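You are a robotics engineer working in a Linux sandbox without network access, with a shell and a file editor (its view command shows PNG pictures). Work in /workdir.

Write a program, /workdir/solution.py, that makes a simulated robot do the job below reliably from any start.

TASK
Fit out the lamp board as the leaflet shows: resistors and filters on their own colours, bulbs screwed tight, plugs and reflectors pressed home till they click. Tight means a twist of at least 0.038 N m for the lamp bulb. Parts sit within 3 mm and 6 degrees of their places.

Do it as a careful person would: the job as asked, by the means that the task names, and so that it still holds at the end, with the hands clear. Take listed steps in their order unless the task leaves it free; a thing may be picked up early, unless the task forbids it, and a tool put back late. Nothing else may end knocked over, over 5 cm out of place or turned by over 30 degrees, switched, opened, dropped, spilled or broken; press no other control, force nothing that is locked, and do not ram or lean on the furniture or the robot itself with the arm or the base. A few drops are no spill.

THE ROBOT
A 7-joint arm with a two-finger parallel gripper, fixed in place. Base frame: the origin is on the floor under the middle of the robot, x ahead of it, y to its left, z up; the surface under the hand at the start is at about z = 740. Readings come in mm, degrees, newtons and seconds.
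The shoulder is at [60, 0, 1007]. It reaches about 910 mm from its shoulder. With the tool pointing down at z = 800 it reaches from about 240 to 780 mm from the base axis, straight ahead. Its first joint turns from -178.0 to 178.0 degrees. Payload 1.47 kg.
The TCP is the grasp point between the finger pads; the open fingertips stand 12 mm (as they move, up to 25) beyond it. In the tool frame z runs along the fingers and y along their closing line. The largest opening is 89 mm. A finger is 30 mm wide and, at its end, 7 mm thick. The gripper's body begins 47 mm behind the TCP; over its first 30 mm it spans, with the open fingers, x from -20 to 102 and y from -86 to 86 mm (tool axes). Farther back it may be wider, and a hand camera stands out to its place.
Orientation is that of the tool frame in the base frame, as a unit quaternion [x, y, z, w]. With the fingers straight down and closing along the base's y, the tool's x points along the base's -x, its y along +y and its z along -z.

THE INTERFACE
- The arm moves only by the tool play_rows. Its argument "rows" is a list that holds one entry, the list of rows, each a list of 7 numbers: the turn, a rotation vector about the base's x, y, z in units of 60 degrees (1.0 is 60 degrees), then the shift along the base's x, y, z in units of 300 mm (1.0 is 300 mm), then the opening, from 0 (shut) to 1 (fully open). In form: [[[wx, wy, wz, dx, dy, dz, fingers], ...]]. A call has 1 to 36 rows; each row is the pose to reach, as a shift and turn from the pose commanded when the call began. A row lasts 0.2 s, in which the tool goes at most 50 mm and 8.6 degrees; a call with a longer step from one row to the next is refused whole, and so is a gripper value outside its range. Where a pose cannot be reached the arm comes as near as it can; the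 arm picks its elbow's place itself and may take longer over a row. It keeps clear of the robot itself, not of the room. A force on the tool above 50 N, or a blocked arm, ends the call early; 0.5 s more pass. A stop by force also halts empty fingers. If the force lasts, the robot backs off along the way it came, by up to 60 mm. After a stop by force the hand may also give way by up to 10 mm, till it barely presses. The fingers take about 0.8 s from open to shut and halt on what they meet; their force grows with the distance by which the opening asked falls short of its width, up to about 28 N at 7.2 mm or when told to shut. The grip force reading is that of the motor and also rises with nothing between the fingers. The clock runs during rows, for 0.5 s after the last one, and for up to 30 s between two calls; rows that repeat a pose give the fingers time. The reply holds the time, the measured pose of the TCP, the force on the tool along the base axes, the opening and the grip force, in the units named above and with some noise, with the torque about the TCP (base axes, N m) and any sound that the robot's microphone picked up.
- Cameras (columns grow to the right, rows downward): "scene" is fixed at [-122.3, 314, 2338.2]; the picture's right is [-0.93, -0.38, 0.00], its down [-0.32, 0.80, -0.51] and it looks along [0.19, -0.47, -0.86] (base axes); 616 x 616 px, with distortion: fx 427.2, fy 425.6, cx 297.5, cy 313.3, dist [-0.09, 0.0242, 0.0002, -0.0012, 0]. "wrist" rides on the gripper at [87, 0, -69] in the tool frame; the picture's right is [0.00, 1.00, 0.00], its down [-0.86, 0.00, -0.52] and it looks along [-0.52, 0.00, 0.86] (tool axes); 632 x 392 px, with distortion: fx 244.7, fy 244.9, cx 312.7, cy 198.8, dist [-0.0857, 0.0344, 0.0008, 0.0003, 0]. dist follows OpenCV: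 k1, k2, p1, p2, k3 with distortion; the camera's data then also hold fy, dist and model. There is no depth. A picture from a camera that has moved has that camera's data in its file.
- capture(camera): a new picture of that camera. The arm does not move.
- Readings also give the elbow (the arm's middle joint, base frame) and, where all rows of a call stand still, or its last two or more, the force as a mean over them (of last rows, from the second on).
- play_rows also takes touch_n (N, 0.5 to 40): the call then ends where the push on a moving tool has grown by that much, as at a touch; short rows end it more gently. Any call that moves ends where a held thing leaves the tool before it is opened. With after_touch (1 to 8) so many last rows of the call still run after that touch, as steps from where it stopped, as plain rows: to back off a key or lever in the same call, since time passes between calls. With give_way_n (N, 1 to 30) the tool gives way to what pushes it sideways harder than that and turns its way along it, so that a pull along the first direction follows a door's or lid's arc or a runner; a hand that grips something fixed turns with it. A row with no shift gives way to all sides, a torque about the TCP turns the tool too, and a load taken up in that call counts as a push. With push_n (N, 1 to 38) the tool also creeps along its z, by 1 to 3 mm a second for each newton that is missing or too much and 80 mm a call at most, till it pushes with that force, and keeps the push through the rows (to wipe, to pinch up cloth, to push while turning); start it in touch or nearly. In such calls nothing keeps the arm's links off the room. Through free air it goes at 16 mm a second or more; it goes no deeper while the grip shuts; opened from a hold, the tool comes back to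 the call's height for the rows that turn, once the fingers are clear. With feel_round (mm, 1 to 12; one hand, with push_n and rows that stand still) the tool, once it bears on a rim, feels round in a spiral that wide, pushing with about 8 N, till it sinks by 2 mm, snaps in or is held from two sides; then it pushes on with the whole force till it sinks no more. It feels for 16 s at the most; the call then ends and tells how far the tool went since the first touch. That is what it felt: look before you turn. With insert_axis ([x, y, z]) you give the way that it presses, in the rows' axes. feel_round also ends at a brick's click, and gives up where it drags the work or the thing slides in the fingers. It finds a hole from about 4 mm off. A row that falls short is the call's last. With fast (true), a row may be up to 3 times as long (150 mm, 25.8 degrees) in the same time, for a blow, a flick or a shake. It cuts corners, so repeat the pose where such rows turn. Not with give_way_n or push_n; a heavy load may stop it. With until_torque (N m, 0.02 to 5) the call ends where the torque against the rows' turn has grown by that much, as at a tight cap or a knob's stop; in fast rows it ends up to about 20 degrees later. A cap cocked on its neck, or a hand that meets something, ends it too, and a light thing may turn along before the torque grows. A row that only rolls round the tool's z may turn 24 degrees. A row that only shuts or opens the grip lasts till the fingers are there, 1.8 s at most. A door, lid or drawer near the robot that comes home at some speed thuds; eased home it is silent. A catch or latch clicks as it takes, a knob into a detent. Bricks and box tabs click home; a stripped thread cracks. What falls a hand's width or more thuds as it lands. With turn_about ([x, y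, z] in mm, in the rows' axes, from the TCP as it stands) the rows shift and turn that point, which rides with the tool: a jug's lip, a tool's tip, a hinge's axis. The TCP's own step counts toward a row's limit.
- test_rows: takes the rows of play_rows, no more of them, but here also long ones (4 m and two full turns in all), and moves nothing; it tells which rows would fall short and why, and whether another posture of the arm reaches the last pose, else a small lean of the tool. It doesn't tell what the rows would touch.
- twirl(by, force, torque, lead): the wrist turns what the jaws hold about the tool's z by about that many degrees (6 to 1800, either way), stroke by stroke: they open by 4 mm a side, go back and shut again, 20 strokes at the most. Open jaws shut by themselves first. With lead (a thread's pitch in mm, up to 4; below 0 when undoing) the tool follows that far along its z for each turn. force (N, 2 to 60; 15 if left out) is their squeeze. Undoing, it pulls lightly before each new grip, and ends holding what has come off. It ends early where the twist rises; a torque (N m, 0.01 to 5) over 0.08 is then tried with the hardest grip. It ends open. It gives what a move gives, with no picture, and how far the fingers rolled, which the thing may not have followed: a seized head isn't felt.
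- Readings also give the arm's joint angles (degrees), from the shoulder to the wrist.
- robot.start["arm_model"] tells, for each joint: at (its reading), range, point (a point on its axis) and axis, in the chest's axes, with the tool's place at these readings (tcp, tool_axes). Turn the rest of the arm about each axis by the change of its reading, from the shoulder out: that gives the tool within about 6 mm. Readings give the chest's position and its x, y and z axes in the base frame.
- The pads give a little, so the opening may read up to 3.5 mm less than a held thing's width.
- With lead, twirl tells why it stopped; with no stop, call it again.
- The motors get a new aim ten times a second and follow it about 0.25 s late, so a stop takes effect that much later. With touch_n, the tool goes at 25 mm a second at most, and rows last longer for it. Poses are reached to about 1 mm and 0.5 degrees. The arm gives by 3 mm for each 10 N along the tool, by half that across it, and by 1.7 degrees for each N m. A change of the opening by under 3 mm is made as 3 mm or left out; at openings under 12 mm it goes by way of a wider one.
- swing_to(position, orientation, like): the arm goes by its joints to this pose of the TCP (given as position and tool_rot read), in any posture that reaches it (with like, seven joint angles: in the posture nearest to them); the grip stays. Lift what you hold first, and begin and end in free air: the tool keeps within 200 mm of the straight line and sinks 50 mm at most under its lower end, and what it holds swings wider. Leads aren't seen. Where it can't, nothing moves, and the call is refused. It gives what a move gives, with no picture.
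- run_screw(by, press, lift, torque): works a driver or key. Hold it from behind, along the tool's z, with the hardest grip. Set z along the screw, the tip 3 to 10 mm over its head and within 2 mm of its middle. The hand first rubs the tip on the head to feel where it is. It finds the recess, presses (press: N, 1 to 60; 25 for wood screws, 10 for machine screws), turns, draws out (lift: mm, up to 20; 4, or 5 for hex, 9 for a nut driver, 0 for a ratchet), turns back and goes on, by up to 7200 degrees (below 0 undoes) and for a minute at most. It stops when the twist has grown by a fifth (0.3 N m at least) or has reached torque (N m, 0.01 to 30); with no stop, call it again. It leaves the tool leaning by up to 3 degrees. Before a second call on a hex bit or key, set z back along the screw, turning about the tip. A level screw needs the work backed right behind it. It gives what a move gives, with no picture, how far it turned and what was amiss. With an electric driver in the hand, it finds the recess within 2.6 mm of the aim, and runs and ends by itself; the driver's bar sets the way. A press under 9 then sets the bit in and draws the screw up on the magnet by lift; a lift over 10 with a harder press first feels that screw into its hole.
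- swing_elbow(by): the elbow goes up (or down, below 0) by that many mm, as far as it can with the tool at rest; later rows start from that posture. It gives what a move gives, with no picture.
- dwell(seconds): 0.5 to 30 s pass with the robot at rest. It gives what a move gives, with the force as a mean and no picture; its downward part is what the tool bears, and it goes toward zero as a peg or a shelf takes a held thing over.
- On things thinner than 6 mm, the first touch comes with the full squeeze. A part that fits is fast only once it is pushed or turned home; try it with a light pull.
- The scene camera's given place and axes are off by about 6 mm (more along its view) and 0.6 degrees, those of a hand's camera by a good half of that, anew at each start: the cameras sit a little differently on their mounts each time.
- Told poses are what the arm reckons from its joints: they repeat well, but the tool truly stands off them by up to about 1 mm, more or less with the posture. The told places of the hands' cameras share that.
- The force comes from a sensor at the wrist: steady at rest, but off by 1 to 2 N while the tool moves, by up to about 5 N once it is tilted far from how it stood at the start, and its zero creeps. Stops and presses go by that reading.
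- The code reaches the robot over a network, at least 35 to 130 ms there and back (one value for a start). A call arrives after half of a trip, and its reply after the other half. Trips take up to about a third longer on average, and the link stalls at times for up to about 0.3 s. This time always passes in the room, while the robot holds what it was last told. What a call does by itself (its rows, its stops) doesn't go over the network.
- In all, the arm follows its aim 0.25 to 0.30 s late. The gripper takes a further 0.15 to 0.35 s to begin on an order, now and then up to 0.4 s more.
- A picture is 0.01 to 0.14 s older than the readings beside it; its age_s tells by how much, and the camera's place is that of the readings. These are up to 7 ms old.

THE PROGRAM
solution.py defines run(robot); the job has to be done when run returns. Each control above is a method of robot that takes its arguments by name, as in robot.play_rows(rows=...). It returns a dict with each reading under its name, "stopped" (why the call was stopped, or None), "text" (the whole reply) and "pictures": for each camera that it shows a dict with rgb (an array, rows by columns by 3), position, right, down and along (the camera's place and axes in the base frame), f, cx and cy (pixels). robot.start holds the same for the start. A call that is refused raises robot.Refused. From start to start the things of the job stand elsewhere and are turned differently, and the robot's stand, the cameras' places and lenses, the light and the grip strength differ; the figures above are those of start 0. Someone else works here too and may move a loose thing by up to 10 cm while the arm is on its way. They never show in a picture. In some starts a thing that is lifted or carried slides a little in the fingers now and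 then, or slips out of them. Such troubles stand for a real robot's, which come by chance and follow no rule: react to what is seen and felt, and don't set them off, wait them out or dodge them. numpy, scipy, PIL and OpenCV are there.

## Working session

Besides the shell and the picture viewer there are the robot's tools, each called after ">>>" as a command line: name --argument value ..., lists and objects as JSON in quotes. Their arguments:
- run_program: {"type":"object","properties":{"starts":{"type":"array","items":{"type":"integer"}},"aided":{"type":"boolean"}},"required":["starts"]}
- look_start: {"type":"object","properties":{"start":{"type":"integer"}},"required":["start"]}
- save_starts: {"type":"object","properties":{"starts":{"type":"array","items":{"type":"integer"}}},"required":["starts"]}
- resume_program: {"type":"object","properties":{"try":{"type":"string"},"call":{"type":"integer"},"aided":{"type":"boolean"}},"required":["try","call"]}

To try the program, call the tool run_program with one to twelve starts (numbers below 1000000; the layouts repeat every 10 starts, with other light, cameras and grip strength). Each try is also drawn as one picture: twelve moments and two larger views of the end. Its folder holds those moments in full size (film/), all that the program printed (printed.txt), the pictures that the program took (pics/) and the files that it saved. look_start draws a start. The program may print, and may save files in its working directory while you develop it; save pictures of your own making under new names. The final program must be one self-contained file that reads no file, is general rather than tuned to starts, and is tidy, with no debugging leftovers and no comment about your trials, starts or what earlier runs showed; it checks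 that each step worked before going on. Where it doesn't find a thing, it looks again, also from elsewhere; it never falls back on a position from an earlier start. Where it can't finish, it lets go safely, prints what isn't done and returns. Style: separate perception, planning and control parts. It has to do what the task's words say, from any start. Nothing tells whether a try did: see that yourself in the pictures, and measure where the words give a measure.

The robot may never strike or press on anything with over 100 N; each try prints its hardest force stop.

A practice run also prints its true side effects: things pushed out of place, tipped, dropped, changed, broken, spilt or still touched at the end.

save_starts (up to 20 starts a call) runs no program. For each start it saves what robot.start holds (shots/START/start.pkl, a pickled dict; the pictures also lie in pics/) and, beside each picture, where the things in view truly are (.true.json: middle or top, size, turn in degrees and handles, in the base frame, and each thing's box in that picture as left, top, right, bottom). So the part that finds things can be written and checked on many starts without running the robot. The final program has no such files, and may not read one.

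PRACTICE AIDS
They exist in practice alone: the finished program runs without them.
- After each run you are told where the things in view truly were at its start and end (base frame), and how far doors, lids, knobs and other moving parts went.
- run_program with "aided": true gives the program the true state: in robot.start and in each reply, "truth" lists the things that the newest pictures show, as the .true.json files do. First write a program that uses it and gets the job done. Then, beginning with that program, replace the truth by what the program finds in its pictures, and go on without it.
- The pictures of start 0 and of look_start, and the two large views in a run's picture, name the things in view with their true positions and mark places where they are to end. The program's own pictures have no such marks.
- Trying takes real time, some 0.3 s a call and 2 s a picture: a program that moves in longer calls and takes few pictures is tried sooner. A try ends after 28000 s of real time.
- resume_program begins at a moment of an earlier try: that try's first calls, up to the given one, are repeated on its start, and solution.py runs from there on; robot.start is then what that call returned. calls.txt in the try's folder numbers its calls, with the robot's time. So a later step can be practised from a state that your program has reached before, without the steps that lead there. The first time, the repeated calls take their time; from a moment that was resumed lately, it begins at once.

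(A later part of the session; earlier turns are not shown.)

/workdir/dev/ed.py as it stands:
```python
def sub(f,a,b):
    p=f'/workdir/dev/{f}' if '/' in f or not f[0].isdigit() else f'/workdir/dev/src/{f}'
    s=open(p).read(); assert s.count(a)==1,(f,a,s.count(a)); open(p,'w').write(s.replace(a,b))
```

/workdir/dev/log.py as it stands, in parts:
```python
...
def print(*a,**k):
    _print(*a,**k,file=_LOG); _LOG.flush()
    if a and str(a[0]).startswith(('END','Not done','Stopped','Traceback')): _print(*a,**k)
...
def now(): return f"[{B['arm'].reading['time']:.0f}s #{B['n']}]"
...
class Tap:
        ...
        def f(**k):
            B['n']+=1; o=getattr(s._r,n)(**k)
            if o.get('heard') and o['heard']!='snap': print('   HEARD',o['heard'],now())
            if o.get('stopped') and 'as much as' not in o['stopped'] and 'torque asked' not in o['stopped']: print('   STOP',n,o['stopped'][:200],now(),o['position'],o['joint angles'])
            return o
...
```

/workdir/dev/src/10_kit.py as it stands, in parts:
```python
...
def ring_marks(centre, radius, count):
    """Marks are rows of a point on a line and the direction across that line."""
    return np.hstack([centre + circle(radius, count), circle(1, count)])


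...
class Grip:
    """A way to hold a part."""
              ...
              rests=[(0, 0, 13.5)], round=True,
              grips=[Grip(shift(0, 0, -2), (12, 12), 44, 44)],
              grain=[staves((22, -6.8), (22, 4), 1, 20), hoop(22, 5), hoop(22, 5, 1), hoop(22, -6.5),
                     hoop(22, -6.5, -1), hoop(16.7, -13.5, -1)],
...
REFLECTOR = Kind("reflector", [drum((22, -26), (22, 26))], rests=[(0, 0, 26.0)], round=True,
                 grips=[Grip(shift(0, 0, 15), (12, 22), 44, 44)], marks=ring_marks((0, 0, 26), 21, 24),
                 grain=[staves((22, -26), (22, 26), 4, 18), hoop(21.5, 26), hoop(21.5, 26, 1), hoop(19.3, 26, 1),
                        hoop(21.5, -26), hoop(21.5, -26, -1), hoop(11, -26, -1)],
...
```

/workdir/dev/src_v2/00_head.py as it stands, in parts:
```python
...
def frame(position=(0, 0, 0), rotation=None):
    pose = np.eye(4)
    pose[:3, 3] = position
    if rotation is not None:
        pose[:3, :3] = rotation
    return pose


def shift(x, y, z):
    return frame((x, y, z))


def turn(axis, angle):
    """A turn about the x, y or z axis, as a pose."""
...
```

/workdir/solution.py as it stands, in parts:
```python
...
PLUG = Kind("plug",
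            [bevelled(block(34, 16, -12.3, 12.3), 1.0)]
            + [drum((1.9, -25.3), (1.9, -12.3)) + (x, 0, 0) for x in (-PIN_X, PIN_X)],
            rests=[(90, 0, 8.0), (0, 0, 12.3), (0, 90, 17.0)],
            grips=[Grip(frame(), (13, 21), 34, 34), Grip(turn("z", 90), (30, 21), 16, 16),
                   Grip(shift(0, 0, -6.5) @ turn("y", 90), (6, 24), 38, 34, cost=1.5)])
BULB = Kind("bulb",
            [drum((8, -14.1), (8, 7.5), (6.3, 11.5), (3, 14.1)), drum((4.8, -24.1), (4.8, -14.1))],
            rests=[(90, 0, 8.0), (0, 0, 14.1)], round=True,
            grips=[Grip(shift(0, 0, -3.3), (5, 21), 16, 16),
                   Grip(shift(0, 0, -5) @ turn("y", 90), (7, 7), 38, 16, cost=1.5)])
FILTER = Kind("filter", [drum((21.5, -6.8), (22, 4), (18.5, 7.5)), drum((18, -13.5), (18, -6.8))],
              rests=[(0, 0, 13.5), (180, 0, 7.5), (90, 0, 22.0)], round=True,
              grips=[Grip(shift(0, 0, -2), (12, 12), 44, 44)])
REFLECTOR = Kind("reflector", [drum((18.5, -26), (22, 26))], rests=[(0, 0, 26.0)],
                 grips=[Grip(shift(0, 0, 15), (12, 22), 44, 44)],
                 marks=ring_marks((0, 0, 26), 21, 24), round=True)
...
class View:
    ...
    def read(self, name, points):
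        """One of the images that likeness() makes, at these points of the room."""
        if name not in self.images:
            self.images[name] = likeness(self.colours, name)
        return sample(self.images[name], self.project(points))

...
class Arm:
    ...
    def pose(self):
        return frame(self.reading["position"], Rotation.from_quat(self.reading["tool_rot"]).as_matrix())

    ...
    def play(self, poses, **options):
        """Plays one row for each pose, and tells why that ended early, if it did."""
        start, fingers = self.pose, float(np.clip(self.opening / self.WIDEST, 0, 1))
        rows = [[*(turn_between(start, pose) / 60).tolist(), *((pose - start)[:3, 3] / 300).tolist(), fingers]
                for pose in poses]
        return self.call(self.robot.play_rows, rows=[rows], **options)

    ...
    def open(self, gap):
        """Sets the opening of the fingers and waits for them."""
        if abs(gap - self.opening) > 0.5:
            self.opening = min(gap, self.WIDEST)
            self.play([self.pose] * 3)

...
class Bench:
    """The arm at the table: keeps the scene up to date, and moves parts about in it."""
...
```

```bash
cd /workdir/dev/src; cat 30_kin.py 32_relief.py 34_plan.py; cat ../g7.py
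```

```text
# ======================================================================================
# Planning: kinematics
# ======================================================================================

class Kinematics:
    """The arm's chain, from the model that the robot gives. Works on many postures at once."""

    MARGIN = 9.0            # kept to the joints' ends
    LEAST_ELBOW = 38.0      # the arm counts as stretched below this bend
    LEAST_WRIST = 14.0      # the wrist is nearly singular below this bend

    def __init__(self, start):
        model = start["arm_model"]
        chest = frame(start["chest position"], np.array(start["chest axes"], float).T)
        self.at = np.array(model["at"], float)
        self.points = apply(chest, model["point"])
        self.axes = unit(model["axis"]) @ chest[:3, :3].T
        tool_axes = Rotation.from_matrix(np.array(model["tool_axes"], float).T).as_matrix()
        self.tool = chest @ frame(model["tcp"], tool_axes)
        self.low, self.high = np.array(model["range"], float).T + [[self.MARGIN], [-self.MARGIN]]
        self.low[3], self.low[5] = self.LEAST_ELBOW, self.LEAST_WRIST
        self.cross = np.array([np.cross(np.eye(3), axis) for axis in self.axes])

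    def azimuth(self, position):
        return heading(np.asarray(position)[:2] - self.points[0, :2])

    def forward(self, joints):
        """Tool poses, and a point on and the direction of each joint's axis."""
        angles = np.radians(np.atleast_2d(joints) - self.at)[:, :, None, None]
        turns = (np.eye(3) + np.sin(angles) * self.cross
                 + (1 - np.cos(angles)) * (self.cross @ self.cross))
        links = np.tile(np.eye(4), (len(turns), 7, 1, 1))
        links[..., :3, :3] = turns
        links[..., :3, 3] = self.points - np.einsum("nkij,kj->nki", turns, self.points)
        for k in range(1, 7):
            links[:, k] = links[:, k - 1] @ links[:, k]
        points = np.einsum("nkij,kj->nki", links[..., :3, :3], self.points) + links[..., :3, 3]
        axes = np.einsum("nkij,kj->nki", links[..., :3, :3], self.axes)
        return links[:, 6] @ self.tool, points, axes

    def solve(self, poses, seed=None):
        """Elbow-up postures for tool poses, and which of them the arm can take."""
        poses = np.asarray(poses, float).reshape(-1, 4, 4)
        if seed is None:
            joints = np.tile([0.0, 25.0, 0.0, 95.0, 0.0, 60.0, 0.0], (len(poses), 1))
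            wrist = poses[:, :3, 3] - 200 * poses[:, :3, 2] - self.points[0]
            joints[:, 0] = np.degrees(np.arctan2(wrist[:, 1], wrist[:, 0]))
            spin = np.swapaxes(self.forward(joints)[0][:, :3, :3], 1, 2) @ poses[:, :3, :3]
            joints[:, 6] = np.degrees(np.arctan2(spin[:, 1, 0] - spin[:, 0, 1],
                                                 spin[:, 0, 0] + spin[:, 1, 1]))
        else:
            joints = np.array(np.broadcast_to(seed, (len(poses), 7)), float)
        for _ in range(30):
            tools, points, axes = self.forward(joints)
            turns = poses[:, :3, :3] @ np.swapaxes(tools[:, :3, :3], 1, 2)
            error = np.hstack([(poses[:, :3, 3] - tools[:, :3, 3]) / 300,
                               Rotation.from_matrix(turns).as_rotvec()])
            if np.abs(error).max() < 2e-4:
                break
            jacobian = np.concatenate([np.cross(axes, tools[:, None, :3, 3] - points) / 300, axes], 2)
            jacobian[:, 2] = 0
            gram = np.swapaxes(jacobian, 1, 2) @ jacobian + 5e-4 * np.eye(6)
            step = (jacobian @ np.linalg.solve(gram, error[..., None]))[..., 0]
            joints += np.degrees(step / np.maximum(np.abs(step).max(1, keepdims=True) / 0.4, 1))
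            joints[:, 3] = np.maximum(joints[:, 3], self.LEAST_ELBOW - 5)
            joints[:, 5] = np.maximum(joints[:, 5], self.LEAST_WRIST - 5)
        if seed is None:
            joints[:, 6] = wrap(joints[:, 6])
        within = np.all((joints >= self.low) & (joints <= self.high), axis=1)
        return joints, within & (np.abs(error).max(1) < 2e-3)



# ======================================================================================
# Planning: room for the hand
# ======================================================================================

@lru_cache(maxsize=None)
def hand_skin(gap):
    """The pads, the rest of the fingers and the hand's body as points, each with its margin."""
    pieces = hand_pieces(gap)
    return [(np.vstack([skin(piece, spacing) for piece in group]), margin)
            for group, spacing, margin in ((pieces[:2], 3.0, 0), (pieces[2:6], 7.0, 2), (pieces[6:], 16.0, 7))]


def whole_skin(gap):
    return np.vstack([points for points, _ in hand_skin(gap)])


class Relief:
    """A height map of the table. What is clear of it can also go straight up and down there."""

    AMPLE = 6               # more room than this counts for no more
    WIDEST = 20

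    def __init__(self, scene, *left_out):
        self.table = scene.table
        clutter = scene.clutter & (MAP.points(0)[..., 0] > 300)
        depth = MAP.cell * cv2.distanceTransform(clutter.astype(np.uint8), cv2.DIST_L2, 3)
        heights = np.where(clutter, scene.table + 75 + 2 * np.minimum(depth, 60), 0).astype(np.float32)
        heights = cv2.resize(heights, FINE_MAP.shape[::-1], interpolation=cv2.INTER_NEAREST)
        self.unknown = cv2.dilate(heights, disc(8)) > 0
        self.layers = [np.maximum(heights, height_map(scene.others(*left_out) + [scene.leaflet]))]
        for room in range(self.WIDEST):
            self.layers.append(cv2.dilate(self.layers[-1], np.ones((3, 3)) if room % 3 == 1 else disc(1)) + 0.7)

    def locate(self, poses, points):
        """The cells under the points at each of the poses, and the points' heights."""
        placed = poses[:, :3, :3].astype(np.float32) @ points.T.astype(np.float32)
        placed += (poses[:, :3, 3] - (*FINE_MAP.LOW - 0.5, 0)).astype(np.float32)[..., None]
        rows, columns = (np.clip(placed[:, 1 - k].astype(np.int32), 0, FINE_MAP.shape[k] - 1) for k in (0, 1))
        return rows * FINE_MAP.shape[1] + columns, placed[:, 2]

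    def lift(self, poses, points, room):
        """How far each pose has to rise for the points to have that much room."""
        cells, heights = self.locate(poses, points)
        return (np.maximum(self.layers[room].take(cells), self.table + room) - heights).max(1)

    def room(self, poses, skins):
        """The room round skins at each of the poses, up to AMPLE; -1 where they collide."""
        room = np.full(len(poses), self.AMPLE)
        for points, margin in skins:
            free = np.flatnonzero(room >= 0)
            cells, heights = self.locate(poses[free], points)
            room[free[heights.min(1, initial=np.inf) < self.table + 1 + margin]] = -1
            for level in range(self.AMPLE, -1, -1):
                tight = np.flatnonzero(room[free] == level)
                room[free[tight]] -= np.any(self.layers[level + margin].take(cells[tight]) > heights[tight], axis=1)
        return room

    def overhangs(self, poses, gap):
        """At which poses the hand is over clutter, whose height is only a guess."""
        return self.unknown.take(self.locate(poses, hand_skin(gap)[-1][0])[0]).any(1)

    def clears_arm(self, joint_points):
        """For each posture, whether the forearm and the wrist stand clear."""
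        spots = np.linspace(joint_points[:, 3], joint_points[:, 5], 5, axis=1)
        poses = np.tile(np.eye(4), (spots.size // 3, 1, 1))
        poses[:, :3, 3] = spots.reshape(-1, 3)
        underside = drum((0, -66), (35, -56), (62, -25))
        return (self.lift(poses, underside, 8).reshape(len(spots), -1) < 0).all(1)


# ======================================================================================
# Planning: grasps, pushes, viewpoints and paths
# ======================================================================================

# The cost of 0, 1, ... mm of room round the fingers; the last entry is that of a collision.
CRAMPED = np.array([7.0, 3.5, 1.8, 0.9, 0.4, 0.15, 0.0, np.inf])
MOST_LEAN = 68.0


@dataclass
class Stance:
    """A pose of the tool, the arm's posture there, and how far the fingers are to be open."""

    pose: np.ndarray
    joints: np.ndarray
    gap: float = 0.0


@dataclass
class Transfer:
    """How a part is taken up and put down."""

    grip: Grip
    pick: Stance
    put: Stance
    goal: np.ndarray        # the part's pose at the end
    cost: float

    @property
    def hold(self):
        """The part's pose in the tool frame."""
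        return inverse(self.put.pose) @ self.goal


def lean_of(poses):
    return np.degrees(np.arccos(np.clip(-poses[..., 2, 2], -1, 1)))


def spins(kind, pose):
    """The poses that differ from this one only by a turn that does not show on the part."""
    if kind.round:
        pose = pose @ turn("z", heading(pose[2, :2]) + 90)
    return [pose @ turn("z", spin) for spin in range(0, 360, 15 if kind.round else 180)]


def slanted_grips(part):
    """Grips across a loose part in any level direction. They only serve to fetch it into the open."""
    corners, grips = apply(part.pose, part.kind.corners), []
    for yaw in range(0, 180, 10):
        along = (corners - part.position) @ turn("z", yaw)[:3, 0]
        place = frame(part.position) @ turn("z", yaw) @ shift((along.min() + along.max()) / 2, 0, 0)
        grips.append(Grip(inverse(part.pose) @ place, (22, 7), round(np.ptp(along)), 16, cost=4.0))
    return grips


def grasps(part, grip, table):
    """Tool poses whose pads close level on a grip, the part's poses in them, and their costs."""
    tools, holds, costs = [], [], []
    reach = finger_reach(grip.least)
    is_upright = part.kind.round and abs(part.pose[2, 2]) > 0.97
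    poses = spins(part.kind, part.pose)[:12 if is_upright else 1] if grip in part.kind.grips else [part.pose]
    ahead, depth = np.array(list(itertools.product(range(-21, 22, 3), (3.5, 6.4, 10.0, 14.0, 18.0)))).T
    for pose, side in itertools.product(poses, (-90, 90)):
        across = (pose @ grip.place)[:3, 0]
        if abs(across[2]) > 0.25:
            continue
        pose = nudged(pose, np.r_[0, 0, 0, np.degrees(np.arcsin(across[2])) * unit(np.cross(UP, across))])
        patch, yaw = apply(pose @ grip.place, grip.patch), heading(across) + side
        for lean in range(-40, 61, 10) if is_upright else range(-45, 66, 5):
            hand = hand_turn(yaw, lean)
            tips = (patch.mean(0) + ahead[:, None] * turn("z", yaw)[:3, 0]
                    + (PAD_HALF_WIDTH * abs(hand[2, 0]) - depth)[:, None] * UP)
            x, _, z = ((patch - tips[:, None]) @ hand[:3, :3]).T
            cover = np.mean(np.clip((PAD_HALF_WIDTH - np.abs(x)) / 2, 0, 1) * np.clip(-z / 2, 0, 1), axis=0)
            cost = 4 * (1 - cover) + 0.04 * np.abs(x.mean(0)) + 0.02 * np.abs(z.mean(0) + 9) + (lean / 60) ** 2
            usable = (cover > 0.25) & (patch[:, 2].mean() - depth > table + 1.4)
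            for k in np.flatnonzero(usable & (cover > (0.6 if abs(lean) < 30 else 0.3) * cover[usable].max(initial=0))):
                tools.append(moved(hand, tips[k] - reach * hand[:3, 2]))
                holds.append(pose)
                costs.append(cost[k] + grip.cost)
    tools = np.reshape(tools, (-1, 4, 4))
    return tools, np.linalg.inv(tools) @ np.reshape(holds, (-1, 4, 4)), np.array(costs)


class Planner:
    def __init__(self, kinematics, scene):
        self.kinematics, self.scene = kinematics, scene
        self.failures = []      # tool poses of grasps and pushes that are not to be repeated

    def postures(self, poses, relief, costs):
        """Postures for tool poses. Adds to the costs: a little near the joints' ends, all beyond them."""
        joints, open_ = np.zeros((len(poses), 7)), np.flatnonzero(np.isfinite(costs))
        if len(open_):
            joints[open_], reached = self.kinematics.solve(poses[open_])
            reached &= relief.clears_arm(self.kinematics.forward(joints[open_])[1])
            slack = np.minimum(joints - self.kinematics.low, self.kinematics.high - joints)[open_].min(1)
            costs[open_] += np.where(reached, np.clip(1 - slack / 15, 0, 1), np.inf)
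        return joints

    def stances(self, poses, grip, relief):
        """For tool poses round a grip: the postures, the best openings of the fingers, and the costs."""
        room, gaps, width = np.full(len(poses), -1), np.zeros(len(poses)), grip.width
        free = np.flatnonzero(relief.room(poses, hand_skin(grip.least)[:1]) >= 0)
        for play in (2, 3, 4, 6):
            wider = np.minimum(relief.room(poses[free], hand_skin(width + 2 * play)), play)
            better = wider > room[free]
            room[free[better]], gaps[free[better]] = wider[better], width + 2 * play
            free = free[wider == play]
        costs = CRAMPED[room]
        costs[room >= 0] += 2.0 * relief.overhangs(poses[room >= 0], width)
        return self.postures(poses, relief, costs), gaps, costs

    def best_put(self, kind, grip, holds, costs, goals, relief, dearest=np.inf):
        """The cheapest pair of a hold and a goal: the hold's index, the stance, the goal and the cost."""
        ends, end_costs = map(np.array, zip(*((spun, cost) for pose, cost in goals for spun in spins(kind, pose))))
        poses = ends[None] @ np.linalg.inv(holds)[:, None]
        totals = costs[:, None] + end_costs + (lean_of(poses) / 60) ** 2
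        which, where = np.nonzero((totals < dearest) & (lean_of(poses) < MOST_LEAN) & (np.abs(poses[..., 2, 1]) < 0.05))
        joints, gaps, put_costs = self.stances(poses[which, where], grip, relief)
        totals = totals[which, where] + put_costs + np.abs(joints[:, 6]) / 400
        if not np.any(totals < dearest):
            return None
        k = totals.argmin()
        return which[k], Stance(poses[which[k], where[k]], joints[k], gaps[k]), ends[where[k]], totals[k]

    def transfer(self, part, goals, grips, dearest=np.inf, ignored=()):
        """The cheapest way to bring a part to one of the goals, given as (pose, cost), or None."""
        relief, best = Relief(self.scene, part, *ignored), None
        for grip in grips:
            if grip.cost >= dearest or not goals:
                continue
            tools, holds, costs = grasps(part, grip, self.scene.table)
            joints, gaps, pick_costs = self.stances(tools, grip, relief)
            costs = costs + pick_costs + 3.0 * self.has_failed(tools)
            order = np.argsort(costs)
            for chunk in np.split(order, range(50, len(order), 50)):
                put = np.any(costs[chunk] < dearest) and self.best_put(part.kind, grip, holds[chunk], costs[chunk],
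                                                                       goals, relief, dearest)
                if put:
                    k, dearest = chunk[put[0]], put[-1]
                    best = Transfer(grip, Stance(tools[k], joints[k], gaps[k]), *put[1:])
        return best

    def has_failed(self, tools):
        """How often a grasp like each of these has gone wrong before."""
        return sum((np.linalg.norm((tools - failure)[:, :3, 3], axis=1) < 14)
                   & (np.abs(tools[:, :3, 1] @ failure[:3, 1]) > 0.97) for failure in self.failures)

    def lay_bys(self, part):
        """Goals on the bare table before the kit, where the hand has room to lean far over."""
        relief, goals = Relief(self.scene, part), []
        rests = [(turn("x", 90 if part.kind in (PLUG, BULB) or part.tilt > 120 else 0), 0.0),
                 (frame(rotation=part.pose[:3, :3]), 7.0 if self.scene.is_in_open(part) else 3.0)]
        rests = [(turn("z", 180 - heading(rest[:3, 2 if abs(rest[2, 2]) < 0.95 else 1])) @ rest, cost)
                 for rest, cost in rests]
        lane = line_marks(range(-260, 61, 10), range(-50, 51, 10), (1, 0))[:, :3] + 15 * UP
        for x, y, side in itertools.product((345, 385), (-180, -60, 60, 180), (-1, 1)):
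            spot = shift(x, y, self.scene.table) @ turn("z", self.kinematics.azimuth((x, y)) + side * 100)
            if relief.lift(spot[None], lane[lane[:, 0] > -60], 10)[0] > 0:
                continue
            crowded = relief.lift(spot[None], lane, 6)[0] > 0
            for rest, cost in rests:
                height = 2 - apply(rest, part.kind.corners)[:, 2].min()
                goals.append((spot @ shift(0, 0, height) @ rest,
                              cost + 2.0 * crowded + distance(spot, part.pose) / 500))
        return goals

    def fetch(self, part, dearest=np.inf, ignored=()):
        """The cheapest way to bring a part into the open, or None."""
        grips = part.kind.grips + (slanted_grips(part) if part.kind in (PLUG, BULB) else [])
        return self.transfer(part, self.lay_bys(part), grips, dearest, ignored)

    def push(self, part):
        """The cost of the best push of a part with shut fingers, and the stances from and to which it goes."""
        small = [other for other in self.scene.parts if other.position[2] < self.scene.table + 20]
        relief, fixed = Relief(self.scene), Relief(self.scene, part, *small)
        corners = apply(part.pose, part.kind.corners)
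        foot = np.r_[part.position[:2], self.scene.floor(corners)[:, 2].min()]
        core = (corners - foot) * (0.75, 0.75, 0) + 9 * UP
        openness = cv2.distanceTransform((fixed.layers[0] < foot[2] + 4).astype(np.uint8), cv2.DIST_L2, 5)
        lengths, tries = np.arange(0, 111, 5.0), []
        for way in range(0, 360, 10):
            direction = turn("z", way)[:3, 0]
            track = np.array([frame(foot + length * direction) for length in lengths])
            is_free = np.cumprod((fixed.lift(track, core, 0) <= 0) | (lengths < 10)) & (lengths >= 25)
            gain = 0.2 * np.minimum(sample(openness, FINE_MAP.pixels(track[:, :3, 3])), 45)
            gain -= 0.015 * lengths + 0.02 * np.maximum(np.hypot(track[:, 0, 3], track[:, 1, 3]), 650)
            for spin, lean in itertools.product(range(0, 360, 90), (-25, 0, 25)) if is_free.any() else ():
                hand = hand_turn(way + spin, lean)
                pads = apply(hand, np.vstack(finger_pieces(0)[:2]))
                back = ((foot - corners) @ direction).max() + (pads[pads[:, 2] < pads[:, 2].min() + 25] @ direction).max()
                start = moved(hand, foot - (back + 4) * direction + (3 - pads[:, 2].min()) * UP)
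                poses = np.array([moved(start, (length + 4) * direction) for length in lengths])
                room = np.minimum.accumulate(np.minimum(fixed.room(poses, hand_skin(0)),
                                                        relief.room(start[None], hand_skin(0))))
                costs = np.where(is_free, CRAMPED[room] - gain + (lean / 40) ** 2, np.inf)
                tries.append((start, poses[costs.argmin()], costs.min()))
        if not tries:
            return np.inf, None, None
        starts, ends, costs = map(np.array, zip(*tries))
        first, last = self.postures(starts, relief, costs), self.postures(ends, fixed, costs)
        costs += 100 * (np.abs(first - last).max(1) > 90) + 3.0 * self.has_failed(starts)
        k = costs.argmin()
        return costs[k], Stance(starts[k], first[k]), Stance(ends[k], last[k])

    def stance_over(self, part, tip_height, gap, joints):
        """The upright stance, square to a part, with the fingertips at a height on its axis."""
        relief, turns = Relief(self.scene, part), range(0, 360, 30 if part.kind.round else 90)
        centre = frame(apply(part.pose, tip_height * UP) + finger_reach(gap) * UP)
        poses = np.array([centre @ hand_turn(heading(part.pose[:3, 0]) + yaw) for yaw in turns])
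        costs = CRAMPED[relief.room(poses, hand_skin(gap))] + [yaw % 180 / 90 * (not part.kind.round) for yaw in turns]
        postures = self.postures(poses, relief, costs)
        k = np.argmin(costs + np.abs(postures[:, 6] - joints[6] / 3) / 200)
        return Stance(poses[k], postures[k], gap) if np.isfinite(costs[k]) else None

    def viewpoints(self, spots, others, joints, reach, count, slants):
        """Stances from which the camera sees the spots well, from different sides."""
        relief, middle, tries = Relief(self.scene), spots.mean(0), []
        azimuth = self.kinematics.azimuth(middle)
        for tilt, side in [(slant, side) for slant in slants for side in range(0, 360 if slant else 1, 45)]:
            way = (turn("z", azimuth + side) @ turn("y", tilt))[:3, 2]
            hidden = 1 - in_sight(middle + reach * way, spots, others).mean()
            for yaw, lean in itertools.product(range(-150, 151, 30), (-10, 5, 20, 35)):
                camera = moved(hand_turn(azimuth + yaw, lean) @ frame(rotation=CAMERA_MOUNT[:3, :3]), middle + reach * way)
                right, down, along = -way @ camera[:3, :3]
                if abs(right) < 0.45 * along and -0.45 * along < down < 0.05 * along:
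                    cost = 4 * hidden + (tilt / 35) ** 2 + np.hypot(right, down + 0.15)
                    tries.append((camera @ inverse(CAMERA_MOUNT), way, yaw, cost))
        poses, ways, yaws, costs = map(np.array, zip(*tries))
        costs[relief.lift(poses, whole_skin(89), 15) > 0] = np.inf
        costs += 2.0 * relief.overhangs(poses, 89)
        postures, chosen = self.postures(poses, relief, costs), []
        while len(chosen) < count and np.isfinite(costs).any():
            k = np.argmin(costs + np.abs(postures - joints).max(1) / 200)
            chosen.append(Stance(poses[k], postures[k]))
            joints = postures[k]
            costs += 4 * np.clip(1 - np.degrees(np.arccos(np.clip(ways @ ways[k], -1, 1))) / 36, 0, 1)
            costs += 4 * np.clip(1 - np.abs(wrap(yaws - yaws[k])) / (300 / count), 0, 1)
            costs[k] = np.inf
        return chosen

    def path(self, start, end, relief, points, least_height):
        """Tool poses that take these points of the hand up from one stance, across, and down to another."""
        count = int(max(distance(start.pose, end.pose) / 25, np.abs(end.joints - start.joints).max() / 6)) + 1
        shares = np.linspace(0, 1, count + 1)[:, None]
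        postures = start.joints + shares * (end.joints - start.joints)
        line = start.pose[:3, 3] + shares * (end.pose[:3, 3] - start.pose[:3, 3])
        inwards = np.sin(np.pi * shares) * unit(((480, 0, 0) - line.mean(0)) * (1, 1, 0))
        tries = []
        for bend in (0, 60, 130):
            poses = self.kinematics.forward(postures)[0]
            poses[:, :3, 3] = line + bend * inwards
            poses[0], poses[-1] = start.pose, end.pose
            lowest = relief.locate(poses, points)[1].min(1)
            heights = poses[:, 2, 3] + np.maximum(relief.lift(poses, points, 14) + 6, least_height - lowest).clip(0)
            apart = np.abs(np.arange(count + 1) - np.arange(count + 1)[:, None])
            poses[:, 2, 3] = (heights - 12 * np.maximum(apart - 1, 0)).max(1)
            missed = ~self.kinematics.solve(poses, postures)[1]
            tries.append((200 * missed.mean() + 100 * relief.overhangs(poses, 50).mean()
                          + poses[:, 2, 3].max() + 0.5 * bend, poses))
        poses = list(min(tries, key=lambda attempt: attempt[0])[1])
        return poses[:1] + poses + poses[-1:] + [end.pose]
from dropset import *
from pp import K,desc
def chain(sc,p,tag):
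    pl=Planner(K,sc); out=[]
    for _ in range(4):
        if not p.is_askew and (p.tilt<1 or p.kind is PLUG and sc.is_in_open(p)): break
        t=pl.fetch(p,dearest=11.)
        if not t:
            t2=pl.fetch(p); out.append(f'NONE ({desc(t2)}) push {pl.push(p)[0]:.1f}'); break
        out.append(desc(t)); g=t.goal; q=p.at(g)
        if 3<q.tilt<177 and abs(q.tilt-90)>10: out.append(f'(tilt {q.tilt:.0f})'); break
        p.pose=moved(g,-2*UP)
    print(tag,' | '.join(out),flush=True)
sel=[int(x) for x in sys.argv[1:]]
for i,(al,f) in enumerate(cases()):
    if i not in sel: continue
    vs,sc,p,tr=dload(f); b=fit_any_way(vs,p,sc,sc.furniture); p.pose=b.pose
    chain(sc,p,f'{i} {p} t{p.tilt:.0f}')
if -1 in sel:
    vs=[]
    for f in ['d0182_sv','d0191_bd']: v,sc,_,tr=dload(f'/workdir/runs/017_start19/{f}.pkl'); vs+=v
    p=fit_askew(vs,PLUG,'black',np.array([[539,-143,750.]]),sc,sc.others())[0]; sc.parts.append(p); P0=p.pose
    chain(sc,p,'L9 bare'); p.pose=P0
    for x in LANES: sc.parts+=[Thing(REFLECTOR,'white',sc.board.pose@shift(x,LAMP_Y,26)),Thing(FILTER,'red',sc.board.pose@shift(x,LAMP_Y,58.8))]
    chain(sc,p,'L9 full')
```

```bash
cd /workdir/dev; cat ed.py; cat dropset.py; cat > /tmp/e.py <<'E'
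from ed import sub
sub('src/10_kit.py','''                 grips=[Grip(shift(0, 0, 15), (12, 22), 44, 44)], marks=ring_marks((0, 0, 26), 21, 24),
''','''                 grips=[Grip(shift(0, 0, 15), (12, 22), 44, 44), Grip(frame(), (12, 22), 44, 44, cost=2.0),
                        Grip(shift(0, 0, -15), (12, 22), 44, 44, cost=3.0),
                        Grip(turn("y", 90), (30, 30), 52, 52, cost=3.0)],
                 marks=ring_marks((0, 0, 26), 21, 24),
''')
sub('src/10_kit.py','''              grips=[Grip(shift(0, 0, -2), (12, 12), 44, 44)],
''','''              grips=[Grip(shift(0, 0, -2), (12, 12), 44, 44),
                     Grip(shift(0, 0, -3) @ turn("y", 90), (24, 24), 21, 21, cost=3.0)],
''')
E
PYTHONPATH=. python /tmp/e.py; export OMP_NUM_THREADS=1 OPENBLAS_NUM_THREADS=1; cat dd.py | head -30; time python g7.py 7 39 31
```

```text
def sub(f,a,b):
    p=f'/workdir/dev/{f}' if '/' in f or not f[0].isdigit() else f'/workdir/dev/src/{f}'
    s=open(p).read(); assert s.count(a)==1,(f,a,s.count(a)); open(p,'w').write(s.replace(a,b))
from dd import *
KN={'lamp bulb':BULB,'reflector tube':REFLECTOR}
def kind_of(n): return KN.get(n) or (FILTER if 'filter' in n else PLUG if 'plug' in n and 'rack' not in n else None)
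def cases():
    out=[]
    for s in (11,12,14,15,17):
        al=None
        for f in dumps(f'017_start{s}'):
            if f.endswith('_all.pkl'): al=f; run=True; continue
            if not al or not f.endswith('_ex.pkl'): continue
            d=pickle.load(open(f,'rb'))
            if len(d['views'])!=3: continue
            out.append((al,f))
    return out
if __name__=='__main__':
    rows={}
    for i,(al,f) in enumerate(cases()):
        vs,sc,p,tr=dload(f); t=min((t for t in tr if kind_of(t['name']) is p.kind),key=lambda t:np.linalg.norm(p.position-t['centre']),default=None)
        print(i,f[-20:],p,p.position,t and (t['centre'],t['yaw'],t.get('tilt'),t['foot_top_z'] if 'foot_top_z' in t else ''))
        ims=[zoom(v,p.position,k=2.4,n=200) for v in vs]; cv2.putText(ims[0],f"{i} t{t and t.get('tilt',0)}",(3,16),0,.55,(255,0,255),2)
        rows.setdefault(p.kind.name,[]).append(np.hstack(ims))
    for k,r in rows.items(): save(f'w_{k}.png',tile(r,3))
"""loads the logger's dumps"""
from data import *
import pickle,glob
KINDS={k.name:k for k in (BOARD,PLUG_RACK,BULB_RACK,LEAFLET,PLUG,BULB,FILTER,REFLECTOR)}
def th(t): return Thing(KINDS[t[0]],*t[1:])
def dumps(run,tag=''): return sorted(glob.glob(f'/workdir/runs/{run}/d*_{tag}*.pkl'))
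def dload(f):
    d=pickle.load(open(f,'rb')); eye=Eye(*d['eye']); vs=[]
    for png,told,gap,focal,centre,dist in d['views']:
        vs.append(View(dict(rgb=cv2.imdecode(png,1),position=told[:3,3],right=told[:3,0],down=told[:3,1],along=told[:3,2],f=focal[0],fy=focal[1],cx=centre[0],cy=centre[1],dist=dist),gap,eye))
    b,pr,br,lf=map(th,d['fur']); sc=Scene(d['table'],b,d['lanes'],pr,br,lf,d['votes'].astype(int),[th(p) for p in d['parts']])
    return vs,sc,(sc.parts[d['part']] if d['part'] is not None else None),d['truth'] or []
def zoom(v,p,fs=(),k=4,n=300): return cv2.getRectSubPix(draw(v,fs,k),(n,n),tuple(map(float,v.project(np.array(p,float))*k+1)))
7 white reflector t92 c9.2 w52 L20>-10 p4/6 to[ 385. -180.  765.] z[-0.3 -0.9 -0. ] | c1.5 w44 L40>-52 p6/6 to[ 385. -180.  768.] z[0. 0. 1.]
31 green filter t31 c1.6 w44 L0>-31 p6/6 to[385.  60. 756.] z[0. 0. 1.]
39 white reflector t95 NONE (None) push inf
real	0m6.724s
user	0m6.065s
sys	0m0.668s
```

```bash
cd /workdir/dev; cat > e3.py <<'E'

# practice scenario: now and then the fingers let go in the middle of a carry
_RNG={}
def _carry(self,goal,joints,lift,f=Bench.carry):
    arm=self.arm; rng=_RNG.setdefault('r',np.random.default_rng(int(abs(arm.robot.start['position'][1])*10)))
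    part=self.held.part; seen=_RNG.setdefault('seen',Counter())
    p={BULB:.15,REFLECTOR:.3,FILTER:.3,PLUG:.08}[part.kind]
    if rng.uniform()<p and not seen[part] and sum(seen.values())<3:
        seen[part]+=1; fo=arm.follow
        def follow(way):
            del arm.follow
            rows=arm.rows(way,35.); n=max(1,int((len(rows)-4)*rng.uniform(.1,1.)))
            fo(rows[:n]); o=arm.opening; arm.opening=min(arm.gap+22,89)
            print('\n  LETGO',part,(arm.pose@self.held.pose)[:3,3].round(),now())
            arm.play(arm.rows(rows[n:n+4],42.)); arm.opening=o; fo(rows[n+4:] or rows[-1:]); arm.play([arm.pose]*3)
        arm.follow=follow
    return f(self,goal,joints,lift)
Bench.carry=_carry
E
python build.py log.py e3.py; cat build.py; python -c "
import ast;ast.parse(open('/workdir/solution.py').read())"; cat ../anom.sh anom.sh 2>/dev/null
```

```text
import glob,sys
src=''.join(open(f).read() for f in sorted(glob.glob('/workdir/dev/src/*.py')))
extra=''.join(open(f).read() for f in sys.argv[1:])
open('/workdir/dev/lib.py','w').write(src)
open('/workdir/solution.py','w').write(src+extra)
#!/bin/bash
# anomalies of a run's logs
for d in runs/$1_start${2:-*}; do echo "== $d"; sed -E 's/\(J3 [^)]*\) ?//g; s/; the commanded pose is now the measured one//; s/ \(the readings are from after the stop\)//; s/array//g' $d/log.txt | grep -E "TROUBLE|STOP|GONE|SEARCH|PUSH|MOVED|HEARD|INSPECT|Not done|Stopped|stock|board \[|( -?[0-9.]+){7}|END" | cut -c1-${3:-190}; done
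```

>>> run_program --starts '[9,0,13,16]' --aided true

```text
start 9: the program ran to its end; ended at 4217 s after 1826 calls; force stops 1, the hardest at 50 N; side effects: none; picture: runs/018_start9/film.png
truly, at the start (base frame, mm): lamp board middle [599.0, 2.0, 762.0], turned 95.0 degrees; red filter middle [620.0, 191.0, 769.0], turned -90.0 degrees; green filter middle [620.0, 335.0, 769.0], turned -90.0 degrees; blue filter middle [620.0, 263.0, 769.0], turned -90.0 degrees; link plug middle [539.0, -143.0, 754.0], turned 94.0 degrees; red resistor plug middle [740.0, -282.0, 748.0], turned 172.0 degrees; lamp bulb middle [477.0, 255.0, 748.0], turned 103.0 degrees; reflector tube middle [705.0, 335.0, 785.0], turned -90.0 degrees; link plug middle [555.0, -247.0, 768.0], turned -90.0 degrees; green resistor plug middle [619.0, -380.0, 748.0], turned 33.0 degrees; reflector tube middle [705.0, 263.0, 785.0], turned -90.0 degrees; link plug middle [482.0, -284.0, 748.0], turned 24.0 degrees; blue resistor plug middle [715.0, -175.0, 748.0], turned -6.0 degrees; reflector tube middle [705.0, 191.0, 785.0], turned -90.0 degrees; plug rack middle [600.0, -247.0, 751.0], turned -90.0 degrees
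truly, at the end (base frame, mm): lamp board middle [600.0, 2.0, 762.0], turned 95.0 degrees; red filter middle [551.0, -78.0, 828.0], turned -70.0 degrees; green filter middle [544.0, -4.0, 828.0], turned 110.0 degrees; blue filter middle [537.0, 71.0, 828.0], turned -176.0 degrees; link plug middle [658.0, 83.0, 777.0], turned -85.0 degrees; red resistor plug middle [624.0, -71.0, 777.0], turned -85.0 degrees; reflector tube middle [544.0, -4.0, 798.0], turned 39.0 degrees; link plug middle [672.0, -67.0, 777.0], turned -85.0 degrees; green resistor plug middle [617.0, 3.0, 777.0], turned -85.0 degrees; reflector tube middle [551.0, -78.0, 798.0], turned 102.0 degrees; link plug middle [665.0, 8.0, 777.0], turned -85.0 degrees; blue resistor plug middle [610.0, 78.0, 777.0], turned 95.0 degrees; reflector tube middle [537.0, 71.0, 798.0], turned -129.0 degrees; plug rack middle [600.0, -247.0, 751.0], turned -90.0 degrees; bulb rack middle [625.0, 263.0, 749.0], turned -90.0 degrees; lamp board leaflet middle [896.0, 100.0, 873.0], turned -92.0 degrees
END [4217s #1826] cpu 389

start 0: the program ran to its end; ended at 2967 s after 1346 calls; force stops 0; side effects: none; picture: runs/018_start0/film.png
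truly, at the start (base frame, mm): lamp board middle [573.0, -95.0, 762.0], turned 8.0 degrees; red filter middle [620.0, 91.0, 769.0], turned -90.0 degrees; green filter middle [620.0, 235.0, 769.0], turned -90.0 degrees; blue filter middle [620.0, 163.0, 769.0], turned -90.0 degrees; link plug middle [555.0, -287.0, 768.0], turned -90.0 degrees; red resistor plug middle [715.0, -409.0, 748.0], turned -94.0 degrees; lamp bulb middle [543.0, 325.0, 748.0], turned 48.0 degrees; reflector tube middle [705.0, 235.0, 785.0], turned -90.0 degrees; link plug middle [486.0, -290.0, 748.0], turned 86.0 degrees; green resistor plug middle [713.0, -369.0, 748.0], turned -104.0 degrees; lamp bulb middle [487.0, 242.0, 748.0], turned -133.0 degrees; reflector tube middle [705.0, 163.0, 785.0], turned -90.0 degrees; link plug middle [555.0, -407.0, 768.0], turned -90.0 degrees; blue resistor plug middle [482.0, -397.0, 748.0], turned -170.0 degrees; lamp bulb middle [574.0, 38.0, 748.0], turned -24.0 degrees; reflector tube middle [705.0, 91.0, 785.0], turned -90.0 degrees
truly, at the end (base frame, mm): lamp board middle [572.0, -96.0, 762.0], turned 9.0 degrees; red filter middle [489.0, -52.0, 828.0], turned -97.0 degrees; green filter middle [564.0, -41.0, 828.0], turned 50.0 degrees; blue filter middle [638.0, -29.0, 828.0], turned 160.0 degrees; link plug middle [508.0, -172.0, 777.0], turned 9.0 degrees; red resistor plug middle [501.0, -125.0, 777.0], turned -171.0 degrees; reflector tube middle [563.0, -40.0, 798.0], turned 159.0 degrees; link plug middle [582.0, -160.0, 777.0], turned -171.0 degrees; green resistor plug middle [575.0, -113.0, 777.0], turned 9.0 degrees; reflector tube middle [638.0, -29.0, 798.0], turned 78.0 degrees; link plug middle [656.0, -149.0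, 777.0], turned 9.0 degrees; blue resistor plug middle [649.0, -102.0, 777.0], turned -171.0 degrees; reflector tube middle [489.0, -52.0, 798.0], turned 8.0 degrees; bulb rack middle [625.0, 163.0, 749.0], turned -90.0 degrees; lamp board leaflet middle [881.0, -216.0, 873.0], turned -84.0 degrees; plug rack middle [600.0, -347.0, 751.0], turned -90.0 degrees
END [2967s #1346] cpu 138

start 13: the program ran to its end; ended at 2959 s after 1345 calls; force stops 1, the hardest at 50 N; side effects: none; picture: runs/018_start13/film.png
truly, at the start (base frame, mm): lamp board middle [604.0, 7.0, 762.0], turned -87.0 degrees; red filter middle [620.0, 191.0, 769.0], turned -90.0 degrees; green filter middle [620.0, 335.0, 769.0], turned -90.0 degrees; blue filter middle [620.0, 263.0, 769.0], turned -90.0 degrees; link plug middle [555.0, -187.0, 768.0], turned -90.0 degrees; red resistor plug middle [742.0, -255.0, 748.0], turned -84.0 degrees; reflector tube middle [705.0, 335.0, 785.0], turned -90.0 degrees; link plug middle [565.0, -399.0, 759.0], turned -85.0 degrees; green resistor plug middle [722.0, -294.0, 748.0], turned 170.0 degrees; lamp bulb middle [488.0, 324.0, 748.0], turned -128.0 degrees; reflector tube middle [705.0, 263.0, 785.0], turned -90.0 degrees; link plug middle [488.0, -226.0, 748.0], turned -87.0 degrees; blue resistor plug middle [645.0, -187.0, 768.0], turned -90.0 degrees; reflector tube middle [705.0, 191.0, 785.0], turned -90.0 degrees; plug rack middle [600.0, -247.0, 751.0], turned -90.0 degrees
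truly, at the end (base frame, mm): lamp board middle [604.0, 6.0, 762.0], turned -88.0 degrees; red filter middle [656.0, 83.0, 828.0], turned -81.0 degrees; green filter middle [660.0, 8.0, 828.0], turned 133.0 degrees; blue filter middle [663.0, -67.0, 828.0], turned -120.0 degrees; link plug middle [537.0, 3.0, 777.0], turned -88.0 degrees; red resistor plug middle [583.0, 80.0, 777.0], turned 92.0 degrees; reflector tube middle [663.0, -67.0, 798.0], turned 123.0 degrees; link plug middle [541.0, -72.0, 777.0], turned 92.0 degrees; green resistor plug middle [585.0, 5.0, 777.0], turned -88.0 degrees; reflector tube middle [657.0, 83.0, 798.0], turned 175.0 degrees; link plug middle [535.0, 78.0, 777.0], turned 92.0 degrees; blue resistor plug middle [589.0, -70.0, 777.0], turned -88.0 degrees; reflector tube middle [660.0, 8.0, 798.0], turned 3.0 degrees; lamp board leaflet middle [884.0, -87.0, 873.0], turned -91.0 degrees; plug rack middle [600.0, -247.0, 751.0], turned -90.0 degrees; bulb rack middle [625.0, 263.0, 749.0], turned -90.0 degrees
END [2959s #1345] cpu 176

start 16: the program ran to its end; ended at 2514 s after 1155 calls; force stops 1, the hardest at 50 N; side effects: none; picture: runs/018_start16/film.png
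truly, at the start (base frame, mm): lamp board middle [590.0, 11.0, 762.0], turned -87.0 degrees; red filter middle [620.0, 191.0, 769.0], turned -90.0 degrees; green filter middle [620.0, 335.0, 769.0], turned -90.0 degrees; blue filter middle [620.0, 263.0, 769.0], turned -90.0 degrees; link plug middle [628.0, -171.0, 768.0], turned 101.0 degrees; red resistor plug middle [730.0, -240.0, 748.0], turned 112.0 degrees; lamp bulb middle [565.0, 412.0, 748.0], turned 151.0 degrees; reflector tube middle [705.0, 335.0, 785.0], turned -90.0 degrees; link plug middle [558.0, -253.0, 768.0], turned -74.0 degrees; green resistor plug middle [661.0, -286.0, 768.0], turned -74.0 degrees; lamp bulb middle [464.0, 336.0, 748.0], turned -68.0 degrees; reflector tube middle [705.0, 263.0, 785.0], turned -90.0 degrees; link plug middle [510.0, -352.0, 748.0], turned 96.0 degrees; blue resistor plug middle [500.0, -304.0, 748.0], turned 107.0 degrees; lamp bulb middle [772.0, 186.0, 748.0], turned 74.0 degrees; reflector tube middle [705.0, 191.0, 785.0], turned -90.0 degrees
truly, at the end (base frame, mm): lamp board middle [591.0, 11.0, 762.0], turned -88.0 degrees; red filter middle [644.0, 88.0, 828.0], turned 29.0 degrees; green filter middle [647.0, 12.0, 828.0], turned -31.0 degrees; blue filter middle [649.0, -63.0, 828.0], turned -74.0 degrees; link plug middle [527.0, -67.0, 777.0], turned 92.0 degrees; red resistor plug middle [570.0, 85.0, 777.0], turned 92.0 degrees; reflector tube middle [650.0, -62.0, 798.0], turned 2.0 degrees; link plug middle [525.0, 8.0, 777.0], turned -88.0 degrees; green resistor plug middle [572.0, 10.0, 777.0], turned 92.0 degrees; reflector tube middle [644.0, 88.0, 798.0], turned 169.0 degrees; link plug middle [522.0, 83.0, 777.0], turned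 92.0 degrees; blue resistor plug middle [575.0, -65.0, 777.0], turned -88.0 degrees; reflector tube middle [647.0, 13.0, 798.0], turned 17.0 degrees; lamp board leaflet middle [907.0, -45.0, 873.0], turned -91.0 degrees; plug rack middle [602.0, -243.0, 751.0], turned -75.0 degrees; bulb rack middle [625.0, 263.0, 749.0], turned -90.0 degrees
END [2514s #1155] cpu 90
```

```bash
cd /workdir; bash dev/anom.sh 018; grep -h LETGO runs/018_*/log.txt
```

```text
== runs/018_start0
stock [61s #28] table 740.2 15 [ 2.5 -0.9  8.2]
  TROUBLE [111s #47] the white bulb is not in the fingers
ex [165s #69] white bulb [384. 181. 748.] t90 m0.89 true[25.6 -8.6 -0.2] t90 GONE 
  pick c0.1 w44 L0>0 p6/6 to[563. -40. 800.]   MOVED white reflector   TROUBLE [933s #343] the white reflector has moved
ex [986s #365] white reflector [704. 162. 785.] t0 m0.75 true[ -8.4 -57.4  -0.2] t0 GONE 
  pick c0.1 w44 L0>0 p6/6 to[562. -40. 800.]    STOP play_rows stopped in row 3: the held thing left the tool [1020s #380] [695.4, 105.5, 835.9] [22.1, 43.2, -17.9, 78.6, 13.9, 60.5, 2.2]
  TROUBLE [1021s #380] stopped in row 3: the held thing left the tool
  TROUBLE [1173s #453] the white reflector is not in the fingers
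SEARCH [1311s #510] 15 [('black plug', ([ 555., -408.,  774.])), ('white reflector', ([680.,  41., 782.]))]
ex [1311s #510] white reflector [637. -30. 780.] t90 m0.75 true[-73.7 -10.1  17.8] t0 GONE 
  TROUBLE [1596s #650] the blue filter is not in the fingers
ex [1641s #671] blue filter [637. -30. 780.] t90 m0.91 true[-43.6  64.7 -21.2] t45 GONE 
  TROUBLE [1709s #705] the blue filter does not stand in its place
  TROUBLE [1764s #730] the blue filter does not stand in its place
  PUSH [ 712.1 -338.7  771.7] [ 712.1 -452.7  771.7]
ex [2153s #925] red plug [ 715. -401.  748.] t90 m0.65 true[  1.4 -51.2  -0.2] t90 GONE 
INSPECT [2964s #1344] [] [('red filter', 828.0, 0), ('green filter', 828.0, 0), ('blue filter', 828.0, 0)]
END [2967s #1346] cpu 138
== runs/018_start13
stock [61s #28] table 739.5 15 [-1.  -2.1  0.2]
  board [-0.6 -1.3]   twirl 720.0 False  twirl 391.0 True  top0.3   DONE bulb of the blue lamp [289s #99]
  board [ 0.4 -1. ] ex [771s #266] white reflector [705. 190. 784.] t0 m0.70 true[0.4 1.4 0.5] t0  
  TROUBLE [888s #326] the white reflector is not in the fingers
  board [-0.1 -1. ] SEARCH [1036s #384] 15 [('green filter', ([549., 319., 772.])), ('white reflector', ([674., 167., 781.]))]
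ex [1036s #384] white reflector [656.  82. 780.] t90 m0.75 true[  3.7 -74.3  18.5] t0 GONE 
  pick c4.8 w44 L-10>-10 p3/6 to[385. 180. 764.]   TROUBLE [1093s #406] the fingers met something over the white reflector
  TROUBLE [1218s #456] the white reflector is not in the fingers
  board [-0.4 -1.2]   board [0.6 0.8] SEARCH [1367s #517] 15 [('green filter', ([549., 319., 772.])), ('white reflector', ([577., 144., 783.]))]
ex [1367s #517] white reflector [385. 180. 748.] t90 m0.76 true[194.1 -36.2  35.5] t22 GONE 
  TROUBLE [1609s #624] the white reflector is not in the fingers
  board [-0.4  1.1] SEARCH [1692s #667] 15 [('green filter', ([549., 319., 772.])), ('white reflector', ([697., 239., 784.]))]
ex [1692s #667] white reflector [662. -69. 780.] t90 m0.41 true[-2.2 77.  18.5] t0 GONE 
  board [-0.3 -1.2]   top5.6   snap@24N   DONE red resistor [2304s #1000]
  top5.7    STOP play_rows stopped in row 3: the force on the tool passed its limit at 50 N [2467s #1088] [582.7, 2.8, 820.2] [-0.8, 20.3, 1.2, 116.9, -0.8, 41.4, -1.3]
  board [-0.3  1.2]   top5.6   snap@17N   DONE link of the blue lamp [2932s #1333]
INSPECT [2956s #1343] [] [('red filter', 828.0, 0), ('green filter', 828.0, 0), ('blue filter', 828.0, 0), ('link plug', 777.0, 1), ('link plug', 777.0, 1), ('green resistor plug', 777.0, 1)
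END [2959s #1345] cpu 176
== runs/018_start16
stock [61s #28] table 740.1 15 [ 2.4 -2.   1.8]
  TROUBLE [308s #112] the white bulb is not in the fingers
SEARCH [402s #156] 15 [('white bulb', ([772., 179., 748.])), ('white bulb', ([521., 344., 767.]))]
ex [402s #156] white bulb [386. 180. 748.] t90 m0.76 true[129.4 159.3  18.9] t90 GONE 
  pick c1.3 w16 L0>0 p6/6 to[385. 180. 750.]   TROUBLE [435s #168] the fingers shut beside the white bulb
ex [480s #188] white bulb [521. 343. 767.] t90 m0.78 true[ 49.5 -60.   -0.1] t90 GONE 
  TROUBLE [726s #272] the white bulb is not in the fingers
ex [776s #296] white bulb [386. 180. 748.] t90 m0.70 true[101.5 -26.1  -0.1] t90 GONE 
  pick c4.6 w16 L-20>-20 p3/6 to[385. 180. 750.]   MOVED white bulb   TROUBLE [806s #308] the white bulb has moved
  top1.8   snap@18N    STOP play_rows stopped in row 3: the held thing left the tool [1346s #542] [650.7, -62.5, 849.7] [10.8, 32.2, -20.6, 94.9, 13.4, 55.2, -31.9]
  TROUBLE [1387s #562] the red filter is not in the fingers
ex [1436s #584] red filter [645.  87. 780.] t90 m0.91 true[ 50.9 132.3 -11.1] t0 GONE 
  top5.7    STOP play_rows stopped in row 3: the force on the tool passed its limit at 50 N [1889s #821] [575.1, -65.8, 820.8] [14.5, 21.7, -22.9, 116.8, 12.3, 43.0, -18.6]
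INSPECT [2511s #1153] [] [('red filter', 828.0, 0), ('green filter', 828.0, 0), ('blue filter', 828.0, 0), ('link plug', 777.0, 1), ('blue resistor plug', 777.0, 1)]
END [2514s #1155] cpu 90
== runs/018_start9
stock [62s #28] table 740.2 14 [-1.3 -2.7 -5.4]
SEARCH [179s #66] 15 [('white bulb', ([763., 344., 748.])), ('black plug', ([ 539., -139.,  758.]))]
  TROUBLE [448s #162] the white bulb is not in the fingers
ex [499s #184] white bulb [385. 180. 748.] t90 m0.74 true[ 33.  -22.1  -0.2] t90 GONE 
  pick c0.9 w44 L-10>-10 p6/6 to[385. 180. 768.]   TROUBLE [858s #296] the fingers shut beside the white reflector
  TROUBLE [913s #319] the white bulb cannot be reached
  TROUBLE [971s #341] the white bulb cannot be reached
  pick c0.9 w44 L-10>-10 p6/6 to[385. 180. 768.]   TROUBLE [1090s #381] the fingers shut beside the white reflector
  pick c0.2 w44 L-10>-5 p6/6 to[552. -79. 800.]   MOVED white reflector   TROUBLE [1586s #548] the white reflector has moved
  pick c0.2 w44 L-10>-5 p6/6 to[552. -79. 800.]   MOVED white reflector   TROUBLE [1643s #573] the white reflector has moved
  TROUBLE [1710s #604] the white reflector is not in the fingers
SEARCH [1857s #665] 15 [('black plug', ([ 539., -139.,  758.])), ('white reflector', ([352., -23., 762.]))]
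ex [1857s #665] white reflector [552. -80. 780.] t90 m0.47 true[-201.5   56.7  -18.2] t90 GONE 
  pick c0.2 w44 L0>-0 p6/6 to[552. -79. 800.]   MOVED white reflector   TROUBLE [1972s #714] the white reflector has moved
  pick c0.2 w44 L0>0 p6/6 to[538.  71. 800.]   MOVED white reflector   TROUBLE [2154s #800] the white reflector has moved
  pick c0.2 w44 L0>0 p6/6 to[538.  70. 800.]   MOVED white reflector   TROUBLE [2223s #830] the white reflector has moved
  pick c0.2 w44 L0>0 p6/6 to[538.  70. 800.]   MOVED white reflector   TROUBLE [2294s #862] the white reflector has moved
  pick c0.2 w44 L0>0 p6/6 to[538.  70. 800.]   MOVED white reflector   TROUBLE [2367s #894] the white reflector has moved
  pick c0.2 w44 L0>0 p6/6 to[538.  71. 800.]   MOVED white reflector   TROUBLE [2419s #918] the white reflector has moved
  pick c0.2 w44 L0>-0 p6/6 to[538.  70. 800.]   MOVED white reflector   TROUBLE [2489s #949] the white reflector has moved
  pick c0.2 w44 L0>0 p6/6 to[538.  70. 800.]   MOVED white reflector   TROUBLE [2564s #982] the white reflector has moved
  TROUBLE [2734s #1062] the white reflector is not in the fingers
SEARCH [2884s #1125] 15 [('black plug', ([ 539., -139.,  758.])), ('white reflector', ([ 443., -120.,  762.]))]
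ex [2884s #1125] white reflector [546.  -5. 780.] t90 m0.53 true[  5.3 -72.7  17.8] t0 GONE 
  top5.7    STOP play_rows stopped in row 3: the force on the tool passed its limit at 50 N [3636s #1510] [618.0, 3.0, 820.6] [6.9, 26.4, -7.2, 107.3, 4.4, 45.6, -8.0]
INSPECT [4214s #1824] [] [('red filter', 828.0, 0), ('green filter', 828.0, 0), ('blue filter', 828.0, 0), ('red resistor plug', 777.0, 1), ('link plug', 777.0, 1), ('link plug', 777.0, 1), 
END [4217s #1826] cpu 389
  LETGO white bulb [439. 215. 791.] [107s #44]
  LETGO white reflector [677.  63. 823.] [1168s #450]
  LETGO blue filter [625.  98. 832.] [1592s #647]
  LETGO white reflector [672. 144. 834.] [884s #323]
  LETGO white reflector [612. 169. 820.] [1209s #453]
  LETGO white reflector [698. 268. 816.] [1603s #621]
  LETGO white bulb [526. 355. 791.] [302s #109]
  LETGO white bulb [463. 183. 790.] [722s #269]
  LETGO red filter [625. 168. 837.] [1382s #559]
  LETGO white bulb [435. 251. 791.] [444s #159]
  LETGO white reflector [437.  99. 812.] [1702s #601]
  LETGO white reflector [388. -60. 808.] [2729s #1059]
```

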